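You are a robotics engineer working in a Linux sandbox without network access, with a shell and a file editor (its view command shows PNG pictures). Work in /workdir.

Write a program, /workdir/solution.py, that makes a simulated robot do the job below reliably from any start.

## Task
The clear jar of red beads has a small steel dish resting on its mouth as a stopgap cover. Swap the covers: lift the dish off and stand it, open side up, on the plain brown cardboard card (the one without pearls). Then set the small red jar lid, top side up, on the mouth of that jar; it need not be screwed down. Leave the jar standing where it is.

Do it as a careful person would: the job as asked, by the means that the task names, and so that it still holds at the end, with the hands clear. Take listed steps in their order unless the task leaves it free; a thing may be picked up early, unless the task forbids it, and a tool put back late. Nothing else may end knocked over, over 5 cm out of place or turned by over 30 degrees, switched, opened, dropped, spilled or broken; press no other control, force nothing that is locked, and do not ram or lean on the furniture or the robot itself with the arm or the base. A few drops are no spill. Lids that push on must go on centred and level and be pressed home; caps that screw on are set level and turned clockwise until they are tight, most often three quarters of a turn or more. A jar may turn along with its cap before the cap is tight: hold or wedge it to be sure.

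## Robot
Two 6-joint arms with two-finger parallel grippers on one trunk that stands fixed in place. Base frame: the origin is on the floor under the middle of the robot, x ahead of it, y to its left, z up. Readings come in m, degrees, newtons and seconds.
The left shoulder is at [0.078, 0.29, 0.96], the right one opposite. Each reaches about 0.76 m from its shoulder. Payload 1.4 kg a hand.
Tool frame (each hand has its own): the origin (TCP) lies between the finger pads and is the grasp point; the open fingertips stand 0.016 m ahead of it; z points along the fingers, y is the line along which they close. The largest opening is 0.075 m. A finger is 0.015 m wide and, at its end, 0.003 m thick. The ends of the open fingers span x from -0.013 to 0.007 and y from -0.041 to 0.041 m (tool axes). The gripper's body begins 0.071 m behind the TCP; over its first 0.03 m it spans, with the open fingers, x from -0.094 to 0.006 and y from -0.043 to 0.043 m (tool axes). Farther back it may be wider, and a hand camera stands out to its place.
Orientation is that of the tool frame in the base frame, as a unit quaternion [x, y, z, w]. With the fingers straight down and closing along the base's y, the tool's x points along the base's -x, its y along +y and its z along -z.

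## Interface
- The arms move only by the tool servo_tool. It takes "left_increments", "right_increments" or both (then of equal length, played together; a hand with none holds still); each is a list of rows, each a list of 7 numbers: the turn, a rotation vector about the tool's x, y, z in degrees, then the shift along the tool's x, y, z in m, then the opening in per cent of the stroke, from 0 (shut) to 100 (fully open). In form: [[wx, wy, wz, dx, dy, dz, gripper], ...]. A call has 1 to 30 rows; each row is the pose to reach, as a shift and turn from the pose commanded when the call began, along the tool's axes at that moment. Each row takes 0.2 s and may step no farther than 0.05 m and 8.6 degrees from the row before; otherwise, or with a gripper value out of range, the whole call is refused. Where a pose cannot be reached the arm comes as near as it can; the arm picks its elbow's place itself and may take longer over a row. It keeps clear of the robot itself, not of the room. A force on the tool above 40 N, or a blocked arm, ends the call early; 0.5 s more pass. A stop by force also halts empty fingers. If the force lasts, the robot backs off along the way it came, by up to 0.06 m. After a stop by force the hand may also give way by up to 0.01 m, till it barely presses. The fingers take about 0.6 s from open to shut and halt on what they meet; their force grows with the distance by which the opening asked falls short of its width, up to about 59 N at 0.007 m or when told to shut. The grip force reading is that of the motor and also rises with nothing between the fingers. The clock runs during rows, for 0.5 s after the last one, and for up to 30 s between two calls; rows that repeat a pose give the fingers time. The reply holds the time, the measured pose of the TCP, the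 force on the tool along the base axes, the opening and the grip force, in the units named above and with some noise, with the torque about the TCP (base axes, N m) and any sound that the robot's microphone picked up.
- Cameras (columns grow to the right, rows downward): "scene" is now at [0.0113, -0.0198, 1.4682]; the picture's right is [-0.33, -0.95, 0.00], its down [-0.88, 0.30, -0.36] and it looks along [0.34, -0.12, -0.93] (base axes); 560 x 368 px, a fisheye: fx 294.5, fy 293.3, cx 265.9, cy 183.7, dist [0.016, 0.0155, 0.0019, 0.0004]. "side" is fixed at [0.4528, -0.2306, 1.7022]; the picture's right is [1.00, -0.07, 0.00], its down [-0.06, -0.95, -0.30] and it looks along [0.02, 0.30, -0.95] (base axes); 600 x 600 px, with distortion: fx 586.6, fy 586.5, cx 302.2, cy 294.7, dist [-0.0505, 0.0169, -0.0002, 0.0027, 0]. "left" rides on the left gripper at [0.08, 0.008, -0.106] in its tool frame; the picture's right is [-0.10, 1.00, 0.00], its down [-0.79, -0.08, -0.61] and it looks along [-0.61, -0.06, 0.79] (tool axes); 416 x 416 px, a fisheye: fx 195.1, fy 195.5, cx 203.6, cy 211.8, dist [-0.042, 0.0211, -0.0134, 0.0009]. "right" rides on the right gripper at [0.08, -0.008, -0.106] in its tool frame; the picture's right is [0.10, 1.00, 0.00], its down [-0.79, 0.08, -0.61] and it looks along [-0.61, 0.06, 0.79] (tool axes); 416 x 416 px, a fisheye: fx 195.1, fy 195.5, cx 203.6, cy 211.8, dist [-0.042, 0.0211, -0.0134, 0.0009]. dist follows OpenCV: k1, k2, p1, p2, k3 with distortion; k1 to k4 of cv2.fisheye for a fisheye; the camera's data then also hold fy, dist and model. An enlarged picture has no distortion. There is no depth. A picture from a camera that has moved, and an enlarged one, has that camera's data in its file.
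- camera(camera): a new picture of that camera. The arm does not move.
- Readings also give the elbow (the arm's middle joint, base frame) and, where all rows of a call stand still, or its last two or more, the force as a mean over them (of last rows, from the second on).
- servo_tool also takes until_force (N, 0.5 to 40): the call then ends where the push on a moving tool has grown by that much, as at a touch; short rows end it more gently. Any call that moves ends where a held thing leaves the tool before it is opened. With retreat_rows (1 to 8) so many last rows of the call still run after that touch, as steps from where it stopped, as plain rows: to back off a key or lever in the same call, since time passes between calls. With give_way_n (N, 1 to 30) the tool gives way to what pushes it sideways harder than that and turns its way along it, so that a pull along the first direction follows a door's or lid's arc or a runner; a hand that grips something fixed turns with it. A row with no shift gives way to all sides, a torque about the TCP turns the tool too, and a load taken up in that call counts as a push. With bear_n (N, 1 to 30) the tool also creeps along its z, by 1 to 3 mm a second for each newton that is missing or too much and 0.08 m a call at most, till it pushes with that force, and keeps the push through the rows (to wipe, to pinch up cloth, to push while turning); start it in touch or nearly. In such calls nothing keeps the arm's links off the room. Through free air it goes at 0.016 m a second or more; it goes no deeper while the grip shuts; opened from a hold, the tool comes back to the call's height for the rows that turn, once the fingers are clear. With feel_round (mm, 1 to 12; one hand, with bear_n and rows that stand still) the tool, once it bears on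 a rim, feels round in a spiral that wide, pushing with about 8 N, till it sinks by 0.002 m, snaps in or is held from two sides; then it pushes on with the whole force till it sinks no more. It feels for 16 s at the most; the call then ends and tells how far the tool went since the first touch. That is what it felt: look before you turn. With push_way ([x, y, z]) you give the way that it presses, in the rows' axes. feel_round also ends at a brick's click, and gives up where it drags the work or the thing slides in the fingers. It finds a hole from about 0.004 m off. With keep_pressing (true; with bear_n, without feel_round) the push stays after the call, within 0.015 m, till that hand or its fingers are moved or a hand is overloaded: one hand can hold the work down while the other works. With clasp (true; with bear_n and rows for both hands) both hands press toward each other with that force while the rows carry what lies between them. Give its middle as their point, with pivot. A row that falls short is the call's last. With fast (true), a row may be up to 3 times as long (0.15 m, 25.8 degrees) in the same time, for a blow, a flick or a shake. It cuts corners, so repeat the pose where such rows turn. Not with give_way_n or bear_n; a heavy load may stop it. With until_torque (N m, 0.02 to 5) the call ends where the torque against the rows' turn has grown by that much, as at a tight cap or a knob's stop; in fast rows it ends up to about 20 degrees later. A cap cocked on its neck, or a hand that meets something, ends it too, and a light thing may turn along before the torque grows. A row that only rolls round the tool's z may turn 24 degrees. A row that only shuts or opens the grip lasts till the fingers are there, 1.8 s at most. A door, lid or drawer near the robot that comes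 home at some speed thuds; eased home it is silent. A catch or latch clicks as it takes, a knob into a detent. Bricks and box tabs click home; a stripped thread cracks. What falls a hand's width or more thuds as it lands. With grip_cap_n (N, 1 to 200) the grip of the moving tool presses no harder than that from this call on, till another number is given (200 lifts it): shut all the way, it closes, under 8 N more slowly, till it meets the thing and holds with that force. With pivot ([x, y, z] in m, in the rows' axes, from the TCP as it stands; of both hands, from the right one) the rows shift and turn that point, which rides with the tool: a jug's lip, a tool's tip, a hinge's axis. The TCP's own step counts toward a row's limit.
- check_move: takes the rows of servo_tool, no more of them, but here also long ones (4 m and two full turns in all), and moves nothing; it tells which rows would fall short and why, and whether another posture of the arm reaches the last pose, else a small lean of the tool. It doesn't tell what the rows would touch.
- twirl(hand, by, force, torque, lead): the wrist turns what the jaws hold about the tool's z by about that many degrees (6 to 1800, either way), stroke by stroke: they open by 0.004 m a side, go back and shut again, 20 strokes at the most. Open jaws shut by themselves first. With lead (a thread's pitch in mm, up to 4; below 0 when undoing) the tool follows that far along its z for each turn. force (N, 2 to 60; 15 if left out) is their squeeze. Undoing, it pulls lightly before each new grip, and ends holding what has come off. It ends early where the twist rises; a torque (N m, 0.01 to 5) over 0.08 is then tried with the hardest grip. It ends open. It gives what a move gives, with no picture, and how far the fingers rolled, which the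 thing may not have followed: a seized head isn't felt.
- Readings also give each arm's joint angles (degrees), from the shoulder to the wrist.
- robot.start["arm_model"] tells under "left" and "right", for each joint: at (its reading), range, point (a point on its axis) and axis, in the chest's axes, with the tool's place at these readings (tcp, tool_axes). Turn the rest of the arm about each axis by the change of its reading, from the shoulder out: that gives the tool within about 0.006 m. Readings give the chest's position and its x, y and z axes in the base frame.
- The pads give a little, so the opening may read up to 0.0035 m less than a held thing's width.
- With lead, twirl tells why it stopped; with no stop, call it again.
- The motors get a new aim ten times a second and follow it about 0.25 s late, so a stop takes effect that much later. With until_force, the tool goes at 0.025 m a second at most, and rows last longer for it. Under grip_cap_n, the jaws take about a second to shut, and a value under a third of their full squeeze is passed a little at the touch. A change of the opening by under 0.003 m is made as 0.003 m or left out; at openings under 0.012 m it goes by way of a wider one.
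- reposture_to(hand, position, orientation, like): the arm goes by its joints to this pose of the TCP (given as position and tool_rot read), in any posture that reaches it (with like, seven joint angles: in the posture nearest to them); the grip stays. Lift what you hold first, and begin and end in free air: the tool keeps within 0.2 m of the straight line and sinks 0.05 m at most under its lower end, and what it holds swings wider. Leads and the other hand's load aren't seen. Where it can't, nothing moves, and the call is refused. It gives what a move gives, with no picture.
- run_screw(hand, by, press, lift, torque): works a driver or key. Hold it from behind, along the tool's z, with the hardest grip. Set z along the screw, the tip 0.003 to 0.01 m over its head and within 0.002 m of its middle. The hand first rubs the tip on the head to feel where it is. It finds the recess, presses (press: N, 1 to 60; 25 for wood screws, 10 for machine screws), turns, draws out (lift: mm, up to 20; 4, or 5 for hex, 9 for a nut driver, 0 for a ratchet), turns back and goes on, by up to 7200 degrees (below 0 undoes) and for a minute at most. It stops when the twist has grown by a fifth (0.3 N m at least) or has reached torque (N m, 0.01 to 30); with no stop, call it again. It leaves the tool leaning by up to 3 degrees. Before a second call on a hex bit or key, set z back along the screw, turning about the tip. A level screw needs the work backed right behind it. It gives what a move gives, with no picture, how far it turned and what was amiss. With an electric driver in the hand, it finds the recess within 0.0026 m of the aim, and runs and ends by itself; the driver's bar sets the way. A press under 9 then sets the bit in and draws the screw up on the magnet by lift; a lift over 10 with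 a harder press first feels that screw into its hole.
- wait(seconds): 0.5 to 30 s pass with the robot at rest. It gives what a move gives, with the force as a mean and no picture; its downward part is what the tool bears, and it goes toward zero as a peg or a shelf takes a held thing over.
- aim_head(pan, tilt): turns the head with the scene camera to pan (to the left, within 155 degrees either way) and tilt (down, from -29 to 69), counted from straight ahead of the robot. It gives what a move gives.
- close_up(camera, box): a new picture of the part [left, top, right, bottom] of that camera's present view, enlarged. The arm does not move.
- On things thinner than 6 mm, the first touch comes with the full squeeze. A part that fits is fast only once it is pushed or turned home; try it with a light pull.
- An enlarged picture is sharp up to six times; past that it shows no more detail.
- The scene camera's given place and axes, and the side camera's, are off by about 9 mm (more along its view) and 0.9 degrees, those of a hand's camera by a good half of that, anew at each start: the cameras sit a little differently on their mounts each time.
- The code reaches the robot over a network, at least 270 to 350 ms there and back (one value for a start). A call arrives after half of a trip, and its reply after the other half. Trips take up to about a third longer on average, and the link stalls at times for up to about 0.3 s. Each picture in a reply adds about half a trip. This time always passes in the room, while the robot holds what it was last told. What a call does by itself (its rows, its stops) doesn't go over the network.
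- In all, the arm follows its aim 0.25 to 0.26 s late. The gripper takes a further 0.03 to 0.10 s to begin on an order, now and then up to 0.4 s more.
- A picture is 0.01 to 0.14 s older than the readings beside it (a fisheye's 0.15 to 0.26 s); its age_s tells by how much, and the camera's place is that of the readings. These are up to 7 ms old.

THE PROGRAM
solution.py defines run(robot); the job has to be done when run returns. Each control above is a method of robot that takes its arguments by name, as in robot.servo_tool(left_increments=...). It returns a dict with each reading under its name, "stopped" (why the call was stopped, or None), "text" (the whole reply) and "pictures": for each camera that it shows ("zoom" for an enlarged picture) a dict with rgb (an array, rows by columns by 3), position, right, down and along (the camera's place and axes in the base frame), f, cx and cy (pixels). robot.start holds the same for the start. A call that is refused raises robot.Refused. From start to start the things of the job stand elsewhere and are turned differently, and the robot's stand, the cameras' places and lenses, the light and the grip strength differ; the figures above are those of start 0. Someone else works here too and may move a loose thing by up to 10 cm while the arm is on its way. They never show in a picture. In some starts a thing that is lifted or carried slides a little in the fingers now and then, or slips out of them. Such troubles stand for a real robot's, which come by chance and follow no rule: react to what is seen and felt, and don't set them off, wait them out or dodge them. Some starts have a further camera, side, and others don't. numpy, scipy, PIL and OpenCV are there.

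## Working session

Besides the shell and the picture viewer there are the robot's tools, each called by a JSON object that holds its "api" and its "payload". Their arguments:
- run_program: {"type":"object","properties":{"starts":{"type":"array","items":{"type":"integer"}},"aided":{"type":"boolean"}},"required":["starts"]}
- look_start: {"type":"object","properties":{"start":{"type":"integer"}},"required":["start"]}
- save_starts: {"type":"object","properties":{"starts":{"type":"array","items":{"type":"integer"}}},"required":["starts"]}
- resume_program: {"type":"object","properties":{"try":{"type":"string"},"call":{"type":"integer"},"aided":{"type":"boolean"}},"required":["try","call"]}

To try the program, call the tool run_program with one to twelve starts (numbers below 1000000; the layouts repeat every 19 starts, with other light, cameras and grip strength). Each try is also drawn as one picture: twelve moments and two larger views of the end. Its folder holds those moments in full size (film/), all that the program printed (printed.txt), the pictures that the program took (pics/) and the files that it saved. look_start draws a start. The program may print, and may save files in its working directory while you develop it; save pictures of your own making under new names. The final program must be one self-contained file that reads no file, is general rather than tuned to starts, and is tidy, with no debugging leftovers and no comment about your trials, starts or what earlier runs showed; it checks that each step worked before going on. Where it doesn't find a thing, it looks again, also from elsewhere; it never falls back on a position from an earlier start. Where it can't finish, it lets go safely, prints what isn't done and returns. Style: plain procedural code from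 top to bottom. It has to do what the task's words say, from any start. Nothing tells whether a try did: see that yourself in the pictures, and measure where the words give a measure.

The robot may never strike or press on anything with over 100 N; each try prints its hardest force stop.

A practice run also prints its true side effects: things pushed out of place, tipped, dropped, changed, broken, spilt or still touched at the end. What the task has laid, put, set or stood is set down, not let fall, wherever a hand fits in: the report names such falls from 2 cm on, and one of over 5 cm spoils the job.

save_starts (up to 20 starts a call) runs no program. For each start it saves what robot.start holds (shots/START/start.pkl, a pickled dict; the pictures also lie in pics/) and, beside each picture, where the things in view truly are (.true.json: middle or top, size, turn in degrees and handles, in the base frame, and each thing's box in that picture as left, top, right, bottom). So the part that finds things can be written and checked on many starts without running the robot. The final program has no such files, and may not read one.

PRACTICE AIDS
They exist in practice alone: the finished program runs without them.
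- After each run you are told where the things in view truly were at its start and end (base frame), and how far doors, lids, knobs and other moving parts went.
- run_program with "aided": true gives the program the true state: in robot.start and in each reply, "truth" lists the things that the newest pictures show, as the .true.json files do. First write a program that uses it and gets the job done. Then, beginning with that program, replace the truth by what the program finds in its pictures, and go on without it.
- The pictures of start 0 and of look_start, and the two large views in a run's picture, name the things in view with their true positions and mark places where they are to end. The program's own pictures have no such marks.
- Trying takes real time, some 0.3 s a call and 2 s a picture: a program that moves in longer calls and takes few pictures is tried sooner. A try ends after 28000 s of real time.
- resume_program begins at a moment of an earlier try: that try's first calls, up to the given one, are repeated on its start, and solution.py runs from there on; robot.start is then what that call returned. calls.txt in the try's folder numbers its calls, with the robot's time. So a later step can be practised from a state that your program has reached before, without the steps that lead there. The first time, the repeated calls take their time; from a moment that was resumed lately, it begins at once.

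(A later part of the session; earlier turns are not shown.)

View /workdir/pics/m1.png

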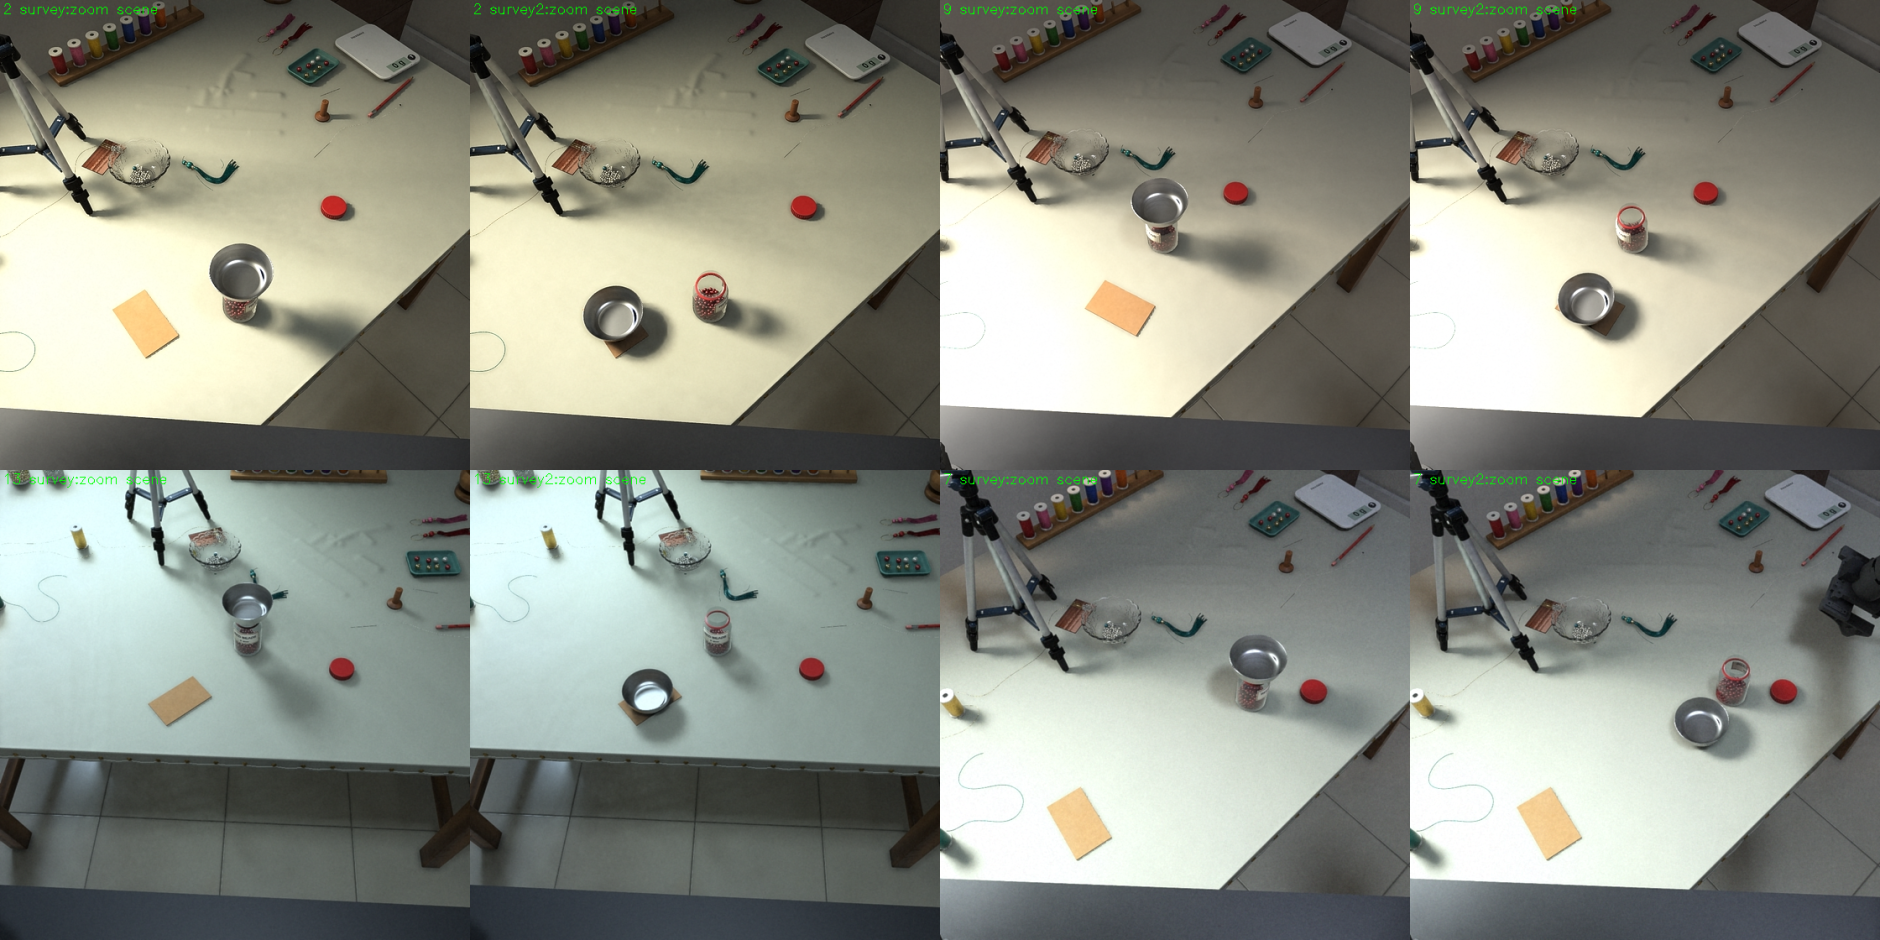

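View /workdir/pics/m.png

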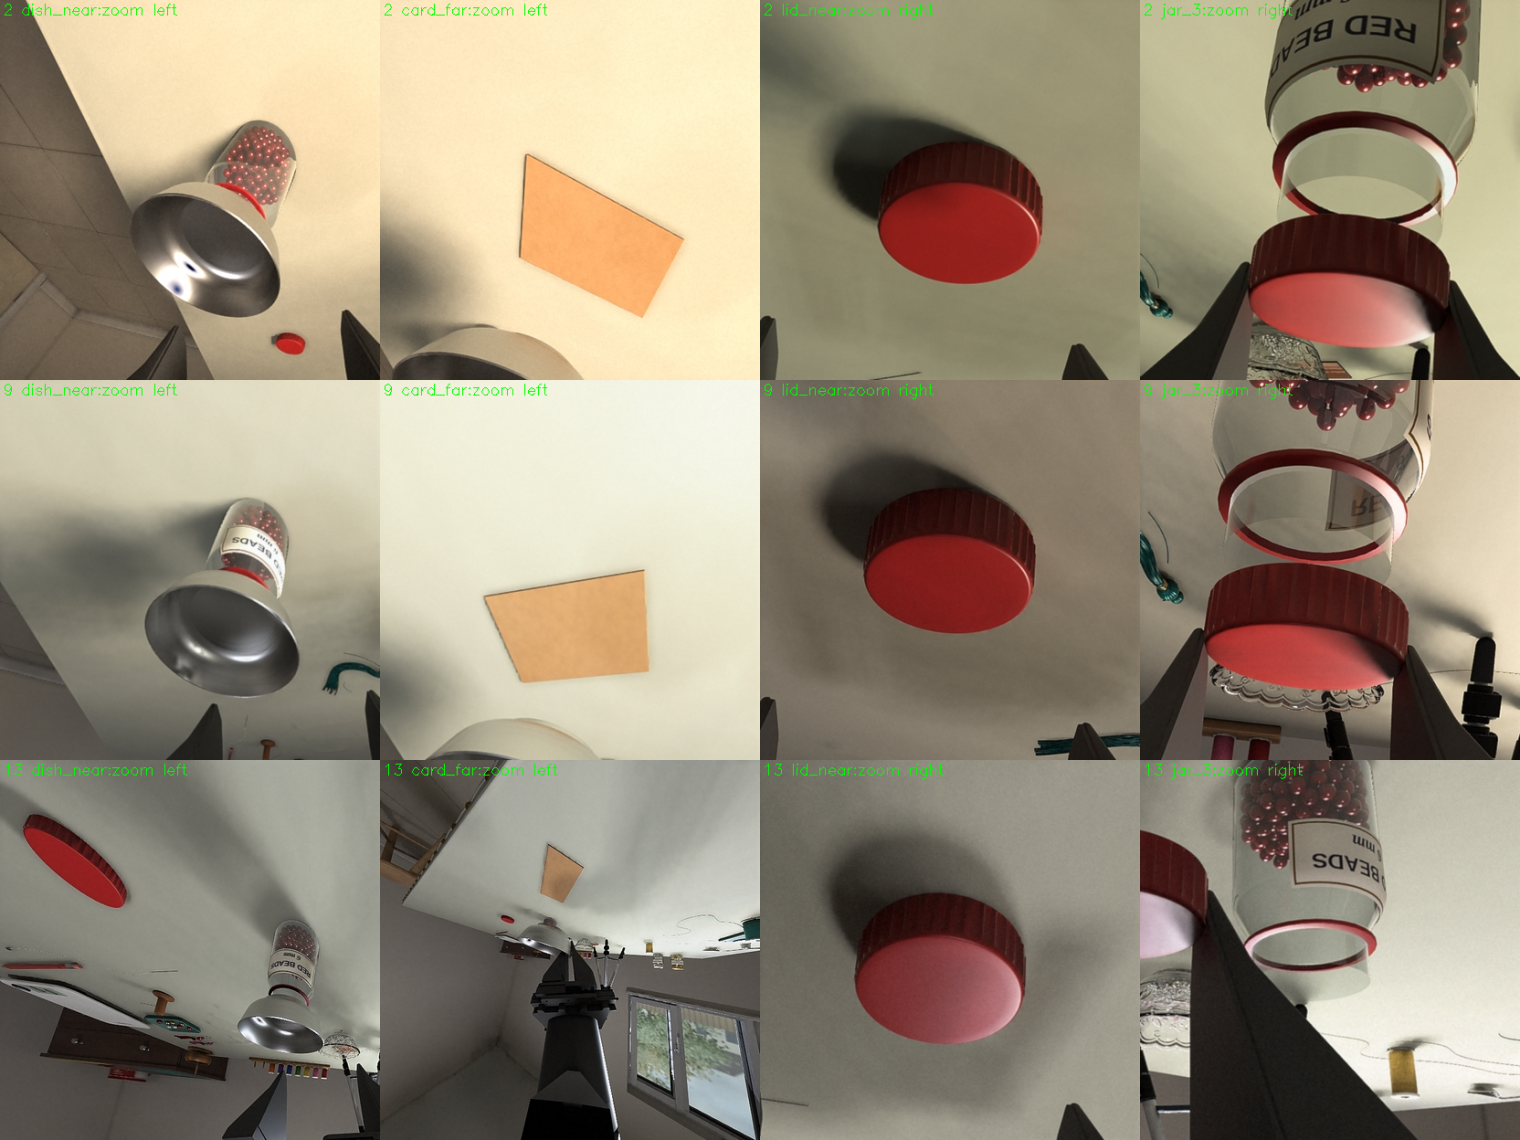

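```bash
cd /workdir; ls; ls runs; cat dev.py; cat ctl.py; cat plan.py
```

```text
__pycache__
ctl.py
data.py
dev.py
kin.py
mont.py
pics
plan.py
plot.py
runs
shots
showlog.py
solution.py
start0
tab.py
002_start4
003_start1
004_start4
005_start4
006_start13
007_start13
008_start13
008_start2
008_start7
008_start9
import numpy as np, pickle, os, time
from scipy.spatial.transform import Rotation as Rot
np.set_printoptions(precision=4,suppress=True,linewidth=170)
def ori(yaw,tilt,roll=0,lean=0):
    return Rot.from_euler('z',yaw,degrees=True).as_matrix()@Rot.from_euler('x',lean,degrees=True).as_matrix()@Rot.from_euler('y',-tilt,degrees=True).as_matrix()@np.diag([-1,1,-1.])@Rot.from_euler('z',roll,degrees=True).as_matrix()
def project(pic,P):
    d=np.atleast_2d(P)-pic['position'];x,y,z=d@pic['right'],d@pic['down'],d@pic['along']
    r=np.hypot(x,y)+1e-12
    if pic.get('model')=='fisheye':
        th=np.arctan2(r,z);k=pic['dist'];s=th*(1+k[0]*th**2+k[1]*th**4+k[2]*th**6+k[3]*th**8)/r
    else: s=1/z
    return np.c_[pic['cx']+pic['f']*x*s,pic['cy']+pic.get('fy',pic['f'])*y*s]
def hor(yaw): return np.array([np.cos(np.radians(yaw)),np.sin(np.radians(yaw)),0])
Z=np.array([0,0,1.])
class Dev:
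    def __init__(s,robot):
        s.robot=robot;s.r=robot.start;s.log=[];s.g={'left':100,'right':100};s.T={};s.see(robot.start);s.base={c:p for c,p in robot.start['pictures'].items()}
    def see(s,r):
        for t in r.get('truth',[]): s.T[t['name']]=t
    def at(s,n): return np.array(s.T[n]['centre'])
    def pose(s,h): return np.array(s.r[h+'_position']),Rot.from_quat(s.r[h+'_tool_rot']).as_matrix()
    def step(s,h,d,w=(0,0,0),g=None,v=.03,hold=0,**kw):
        p0,R0=s.pose(h);d=R0.T@np.array(d);w=R0.T@np.array(w,float)
        if g is not None: s.g[h]=g
        n=int(min(30-hold,max(1,np.ceil(np.linalg.norm(d)/v),np.ceil(np.linalg.norm(w)/7))))
        rows=[[*(w*k/n),*(d*k/n),s.g[h]] for k in list(range(1,n+1))+[n]*hold]
        s.r=s.robot.servo_tool(**{h+'_increments':rows},**kw);s.see(s.r)
        if s.r['stopped']: print('stopped',s.r['stopped'])
        return s.r
    def move(s,h,p,R=None,n=1,**kw):
        for i in range(n):
            p0,R0=s.pose(h)
            s.step(h,p-p0,Rot.from_matrix((R0 if R is None else R)@R0.T).as_rotvec(degrees=True),**kw)
        return s.pose(h)[0]-p
    def rec(s,tag,r,cam):
        s.see(r);p=r['pictures'][cam]
        s.log.append(dict(tag=tag,pic=p,r={k:v for k,v in s.r.items() if k not in('pictures','text')},truth=dict(s.T)));return p
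    def cam(s,c,tag=''):
        s.base[c]=s.rec(tag+':'+c,s.robot.camera(camera=c),c);return s.base[c]
    def zoom(s,c,P,half,tag=''):
        pic=s.base[c];u,v=project(pic,P)[0];H,W=pic['rgb'].shape[:2]
        u=np.clip(u,half,W-half);v=np.clip(v,half,H-half)
        return s.rec(tag+':zoom '+c,s.robot.close_up(camera=c,box=[int(u-half),int(v-half),int(u+half),int(v+half)]),'zoom')
    def save(s): pickle.dump(s.log,open('log.pkl','wb'))
from dev import *
UP=Z;UPPER,FORE=.2637,.2523
def base(h): return np.array([.06,.3 if h=='left' else -.3,.96])
def turn(ax,a): return Rot.from_euler(ax,a,degrees=True).as_matrix()
def fk(h,q):
    az,sh,bend,wr,side,roll=q;pitch=180-sh-bend-wr
    R=turn('z',az)@turn('y',-pitch)@turn('x',side)@np.diag([-1,1,-1.])@turn('z',roll)
    a=np.radians([sh,sh+bend,180-pitch]);l=np.array([UPPER,FORE,.074])
    return base(h)+hor(az)*(.02+l@np.sin(a))+Z*(l@np.cos(a))+R@[.044,0,.166],R
def ik(h,p,R):
    C=p-R@[.044,0,.166]-base(h)
    az=np.arctan2(C[1],C[0]);u=np.array([np.cos(az),np.sin(az),0]);t=np.cross(Z,u)
    z=R[:,2];side=np.arcsin(z@t);pitch=np.arctan2(z@u,-z[2])
    a=C@u-.074*np.sin(pitch)-.02;b=C[2]+.074*np.cos(pitch)
    bend=np.arccos(np.clip((a*a+b*b-UPPER**2-FORE**2)/(2*UPPER*FORE),-1,1))
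    sh=np.arctan2(a,b)-np.arctan2(FORE*np.sin(bend),UPPER+FORE*np.cos(bend))
    y0=t-(t@z)*z
    return np.degrees([az,sh,bend,np.pi-pitch-sh-bend,side,np.arctan2(np.cross(y0,R[:,1])@z,y0@R[:,1])])
def rv(R): return Rot.from_matrix(R).as_rotvec(degrees=True)
BAND=np.array([.1,.6,.4,.3,.1,.1])
class Ctl(Dev):
    def __init__(s,robot):
        super().__init__(robot);s.c={h:s.pose(h) for h in('left','right')}
    def send(s,h,p,R,g=None,v=.03,hold=0,**kw):
        p0,R0=s.c[h];d=R0.T@(p-p0);w=rv(R0.T@R)
        if g is not None: s.g[h]=g
        n=int(min(30-hold,max(1,np.ceil(np.linalg.norm(d)/v),np.ceil(np.linalg.norm(w)/7))))
        rows=[[*(w*k/n),*(d*k/n),s.g[h]] for k in list(range(1,n+1))+[n]*hold]
        s.r=s.robot.servo_tool(**{h+'_increments':rows},**kw);s.see(s.r);s.c[h]=(p,R)
        if s.r['stopped']: print('stopped',s.r['stopped'])
    def nudge(s,h,p,R,band=BAND,freeze=.7,**kw):
        p0,R0=s.pose(h);q=ik(h,p0,R0);dq=ik(h,p,R)-q
        if np.linalg.norm(p-p0)<.02 and abs(dq[1])<freeze:
            a,A=fk(h,q);J=[]
            for e in np.eye(6):
                b,B=fk(h,q+e*.1);J.append(np.r_[(b-a)*1000,rv(B@A.T)*.3]*10)
            J=np.array(J).T;J[:,1]=0
            dq=np.linalg.solve(J.T@J+np.diag([.3,1,.1,.05,.05,.05]),J.T@np.r_[(p-p0)*1000,rv(R@R0.T)*.3])
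        lead=ik(h,*s.c[h])-q
        go=np.abs(dq)>.03
        lead=np.where(go&(np.sign(dq)*lead<band),np.sign(dq)*band,lead)
        if not go[1]: lead[1]=np.clip(lead[1],-.3,.3)
        s.send(h,*fk(h,q+dq+lead),**kw)
        return dq
    def settle(s,h,p,R,tol=.0007,n=8,**kw):
        for k in range(n):
            s.nudge(h,p,R,**kw);e=s.pose(h)[0]-p
            if np.linalg.norm(e)<tol: break
        return k+1,e
if __name__=='__main__':
    for q in ([20,30,90,40,20,30],[-10,60,40,20,-20,-50]): print(ik('left',*fk('left',q)))
import numpy as np
from dev import ori,hor,Z
def joints(h,p,R):
    s=1 if h=='left' else -1
    C=p-.166*R[:,2]-.044*R[:,0]-[.06,.3*s,.96]
    az=np.arctan2(C[1],C[0]);u=np.array([np.cos(az),np.sin(az),0]);t=np.cross(Z,u)
    z=R[:,2];side=np.degrees(np.arcsin(z@t));pitch=np.arctan2(z@u,-z[2])
    a=C@u-.074*np.sin(pitch)-.02;b=C[2]+.074*np.cos(pitch)
    c=(a*a+b*b-.2637**2-.2523**2)/(2*.2637*.2523)
    if abs(c)>1: return None
    bend=np.arccos(c);sh=np.arctan2(a,b)-np.arctan2(.2523*np.sin(bend),.2637+.2523*np.cos(bend))
    wr=np.pi-pitch-sh-bend
    y0=t-(t@z)*z;y0/=np.linalg.norm(y0)
    roll=np.arctan2(np.cross(y0,R[:,1])@z,y0@R[:,1])
    return np.r_[np.degrees([az,sh,bend,wr]),side,np.degrees(roll)]
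def margin(h,p,R):
    q=joints(h,p,R)
    if q is None: return -99
    return min(q[2]-15,165-q[2],88-abs(q[3]),70-abs(q[4]),118-abs(q[5]),q[1]+60)
if __name__=='__main__':
    import kin,pickle
    m=pickle.load(open('shots/0/start.pkl','rb'))['arm_model']
    for h in m:
        for q in ([20,30,0,90,40,70,30],[-10,60,0,40,20,110,-50]):
            p,R,_=kin.fk(m[h],q);print(q,joints(h,p,R).round(1))
```

```bash
cd /workdir; cat solution.py; cat data.py; cat showlog.py; cat mont.py
```

```text
import sys; sys.path.insert(0,'/workdir')
from ctl import *
from plan import margin
F=open('notes.txt','w')
def note(*a): print(*a,file=F,flush=True)
def az(h,p): return np.degrees(np.arctan2(p[1]-(.3 if h=='left' else -.3),p[0]-.06))
def run(robot):
    d=Ctl(robot)
    try: job(d,robot)
    finally: d.save()
def job(d,robot):
    mount={}
    for h in('left','right'):
        p,R=d.pose(h);c=robot.start['pictures'][h];mount[h]=(R.T@(c['position']-p),[R.T@c[k] for k in('right','down','along')])
    def zoom(h,P,half,tag):
        p,R=d.pose(h);d.base[h]=dict(d.base[h],position=p+R@mount[h][0],**{k:R@v for k,v in zip(('right','down','along'),mount[h][1])});d.zoom(h,P,half,tag)
    def go(h,p,R,n=0,tol=.002,**kw):
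        d.send(h,p,R,**kw)
        fix(h,p,R,n,tol)
    def fix(h,p,R,n,tol=.002):
        for k in range(n):
            e=p-d.pose(h)[0]
            if np.linalg.norm(e)<tol: break
            d.send(h,d.c[h][0]+e*.9,R,v=.005)
        note('err',(d.pose(h)[0]-p)*1000)
    go('left',np.array([.22,.42,1.03]),ori(30,10))
    go('right',np.array([.22,-.42,1.03]),ori(-30,10))
    robot.aim_head(pan=3,tilt=58);d.cam('scene','survey')
    d.zoom('scene',np.array([.48,.04,.78]),125,'survey')
    J=d.at('red bead jar');C=d.at('plain winding card');L=d.at('jar lid')
    d.zoom('scene',J+.05*Z,45,'dish');d.zoom('scene',L,45,'lid');d.zoom('scene',C,45,'card')
    def dishpose(c,yaw,tilt,side):
        R=ori(yaw,tilt,0,-side*14);return c+side*.0428*hor(yaw+90)+.027*Z-.008*R[:,2],R
    foot=J*[1,1,0]+.848*Z;cf=C*[1,1,0]+.762*Z
    best=None
    for h in('left','right'):
      for tilt in range(10,50,5):
        for side in(1,-1):
          a=max((min(25,margin(h,*dishpose(foot+.05*Z,y,tilt,side)),margin(h,*dishpose(foot,y,tilt,side)))-.1*abs(y-az(h,J)),y) for y in az(h,J)+np.arange(-40,41,10))
          b=max((min(25,2*margin(h,*dishpose(cf+.05*Z,y,tilt,side)),2*margin(h,*dishpose(cf,y,tilt,side)))-.1*abs(y-az(h,C)),y) for y in az(h,C)+np.arange(-40,41,10))
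          sc=min(a[0],b[0])-.2*abs(tilt-25)+(2 if h=='left' else 0)+.1*side
          if best is None or sc>best[0]: best=(sc,h,tilt,side,a[1],b[1])
    note(best);_,h,tilt,side,y1,y2=best
    p,R=dishpose(foot,y1,tilt,side)
    go(h,p+.11*Z-.08*hor(y1),R)
    go(h,p+.05*Z,R);d.cam(h,'dish_near');zoom(h,d.pose(h)[0]+.01*R[:,2],75,'tips')
    zoom(h,d.at('steel dish'),85,'dish_near')
    foot=d.at('steel dish')*[1,1,0]+.848*Z;p,R=dishpose(foot,y1,tilt,side)
    go(h,p+.03*Z,R,1,g=45);zoom(h,d.at('steel dish'),80,'dish_mid')
    go(h,p,R,3,v=.01);zoom(h,d.at('steel dish'),80,'dish_at')
    d.send(h,*d.c[h],g=0,hold=3);note('grip',d.r[h+'_finger_gap'],d.r[h+'_gripper_force'],d.r[h+'_force'],d.pose(h)[0]-p)
    go(h,p+.045*Z,R,v=.01);zoom(h,d.at('steel dish')+.03*Z,80,'dish_up');note(d.T['steel dish'])
    p,R=dishpose(cf,y2,tilt,side)
    go(h,p+.12*Z,R,v=.02);d.cam(h,'card_far');zoom(h,d.at('plain winding card'),65,'card_far')
    go(h,p+.045*Z,R,v=.02);d.cam(h,'card_near');zoom(h,d.at('plain winding card'),70,'card_near');zoom(h,d.at('steel dish'),80,'dish_held');note(d.T['steel dish'])
    e=d.at('plain winding card')-d.at('steel dish');e[2]=.762-d.T['steel dish']['foot_top_z'][0]
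    p=d.pose(h)[0]+e
    go(h,p+.008*Z,R,2,v=.01);zoom(h,cf+.015*Z,80,'card_low')
    fix(h,p-.002*Z,R,2);d.cam(h,'card_down');note(d.T['steel dish'],d.r[h+'_force'])
    d.send(h,*d.c[h],g=25,hold=2)
    go(h,p+.065*Z,R,v=.01);d.send(h,*d.c[h],g=100);zoom(h,cf+.02*Z,75,'card_done');note(d.T['steel dish'])
    go(h,p+.2*Z,R);s=1 if h=='left' else -1
    go(h,np.array([.22,.42*s,1.03]),ori(30*s,10))
    d.cam('scene','survey2');d.zoom('scene',np.array([.48,.04,.78]),125,'survey2');d.zoom('scene',J+.02*Z,45,'jar');d.zoom('scene',C,45,'dish_on_card')
    L=d.at('jar lid');J=d.at('red bead jar')
    def lidpose(c,yaw,tilt):
        R=ori(yaw,tilt);return c+.012*Z-.008*R[:,2],R
    lf=L*[1,1,0]+.76*Z;mouth=J*[1,1,0]+.848*Z
    best=None
    for h in('left','right'):
      for tilt in range(20,50,2):
          a=max((min(30,margin(h,*lidpose(lf+.05*Z,y,tilt)),margin(h,*lidpose(lf,y,tilt)))-.1*abs(y-az(h,L)),y) for y in az(h,L)+np.arange(-20,21,10))
          b=max((min(30,margin(h,*lidpose(mouth+.04*Z,y,tilt)),margin(h,*lidpose(mouth,y,tilt)))-.1*abs(y-az(h,J)),y) for y in az(h,J)+np.arange(-40,41,10))
          sc=min(a[0],b[0])-.3*abs(tilt-35)+(8 if h=='right' else 0)
          if best is None or sc>best[0]: best=(sc,h,tilt,a[1],b[1])
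    note(best);_,h,tilt,y1,y2=best
    p,R=lidpose(lf,y1,tilt)
    go(h,p+.17*Z-.06*hor(y1),R)
    go(h,p+.04*Z,R);d.cam(h,'lid_near');zoom(h,d.pose(h)[0]+.01*R[:,2],75,'tips');zoom(h,d.at('jar lid'),55,'lid_near')
    p,R=lidpose(d.at('jar lid')*[1,1,0]+.76*Z,y1,tilt)
    go(h,p,R,4,v=.01);zoom(h,d.at('jar lid'),55,'lid_at')
    d.send(h,*d.c[h],g=0,hold=3);note('grip',d.r[h+'_finger_gap'],d.r[h+'_gripper_force'],d.r[h+'_force'],d.pose(h)[0]-p)
    go(h,p+.135*Z,R,v=.02);zoom(h,d.pose(h)[0],55,'lid_up');note(d.T['jar lid'])
    p,R=lidpose(mouth,y2,tilt)
    go(h,p+.045*Z,R,v=.02);zoom(h,mouth,70,'jar_high')
    go(h,p+.02*Z,R,v=.01)
    for k in range(16):
        zoom(h,mouth-.003*Z,55,'jar_%d'%k)
        e=d.at('red bead jar')-d.at('jar lid');gap=d.at('jar lid')[2]-.0065-.848
        note(k,e[:2]@np.array([hor(y2),hor(y2+90)])[:,:2].T*1000,'gap',round(gap*1000,1),d.T['jar lid']['tilt'],d.at('red bead jar'),d.r[h+'_force'],d.r[h+'_finger_gap'],'lead',(d.c[h][0]-d.pose(h)[0])*1000,d.pose(h)[0])
        if d.r[h+'_finger_gap']<.03: return
        lead=d.c[h][0][2]-d.pose(h)[0][2]
        if gap<-.003 and lead<-.016: break
        e[2]=-.004 if lead>-.018 else 0
        d.send(h,d.c[h][0]+e*[.7,.7,1]*([1,1,1] if gap>-.002 else [0,0,1]),R,v=.003)
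    if gap>-.003: return
    d.send(h,d.c[h][0]+.006*Z,R,g=85,hold=2);d.send(h,d.c[h][0]+.045*Z,R,v=.01)
    zoom(h,mouth,60,'done');note(d.T['jar lid'],d.T['red bead jar'])
    d.send(h,d.c[h][0]+.06*Z-.08*hor(y2),R);s=1 if h=='left' else -1
    go(h,np.array([.22,.42*s,1.03]),ori(30*s,10))
    d.cam('scene','survey3');d.zoom('scene',J+.03*Z,45,'capped')
import pickle,glob,re,numpy as np
from scipy.spatial.transform import Rotation as Rot
def load(pat,runs='runs/*'):
    out=[]
    for r in sorted(glob.glob(runs)):
        try: L=pickle.load(open(r+'/log.pkl','rb'))
        except FileNotFoundError: continue
        for e in L:
            if re.search(pat,e['tag']): e['run']=r[5:];e['hand']=e['tag'].replace(':',' ').split()[-1];out.append(e)
    return out
def pose(e):
    h=e['hand'];return np.array(e['r'][h+'_position']),Rot.from_quat(e['r'][h+'_tool_rot']).as_matrix()
import pickle,sys,cv2,re,numpy as np
from mont import mont
# showlog.py pattern cols size runs...
pat=sys.argv[1];ims=[]
for r in sys.argv[4:]:
    for e in pickle.load(open(r+'/log.pkl','rb')):
        if re.search(pat,e['tag']):
            im=e['pic']['rgb'][:,:,::-1].copy();cv2.putText(im,r.split('start')[-1]+' '+e['tag'],(3,16),0,.55,(0,255,0),1);ims.append(im)
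mont(ims,'pics/m.png',int(sys.argv[2]),int(sys.argv[3]))
import sys,cv2,numpy as np,os
def mont(files,out,cols=4,size=None):
    ims=[]
    for f in files:
        im=cv2.imread(f) if isinstance(f,str) else f.copy()
        if size: s=size/max(im.shape[:2]);im=cv2.resize(im,None,fx=s,fy=s,interpolation=cv2.INTER_AREA if s<1 else cv2.INTER_CUBIC)
        if isinstance(f,str): cv2.putText(im,f.replace('runs/','').replace('/pics','').replace('.png','')[-34:],(3,14),0,.45,(0,255,0),1)
        ims.append(im)
    h=max(i.shape[0] for i in ims);w=max(i.shape[1] for i in ims)
    ims=[cv2.copyMakeBorder(i,0,h-i.shape[0],0,w-i.shape[1],0) for i in ims]
    while len(ims)%cols: ims.append(ims[0]*0)
    cv2.imwrite(out,np.vstack([np.hstack(ims[r:r+cols]) for r in range(0,len(ims),cols)]))
if __name__=='__main__':
    mont(sys.argv[4:],sys.argv[1],int(sys.argv[2]),int(sys.argv[3]))
```

```bash
cd /workdir; python showlog.py 'survey:zoom|^dish:|^lid:|^card:' 4 400 runs/008_start2 runs/008_start9 runs/008_start13; cp pics/m.png pics/m1.png; python showlog.py 'tips|dish_|card_' 5 320 runs/008_start2 ; cp pics/m.png pics/m2.png;  python showlog.py 'lid_|jar_|done' 5 320 runs/008_start2 ; cp pics/m.png pics/m3.png
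```

```text
(no output)
```

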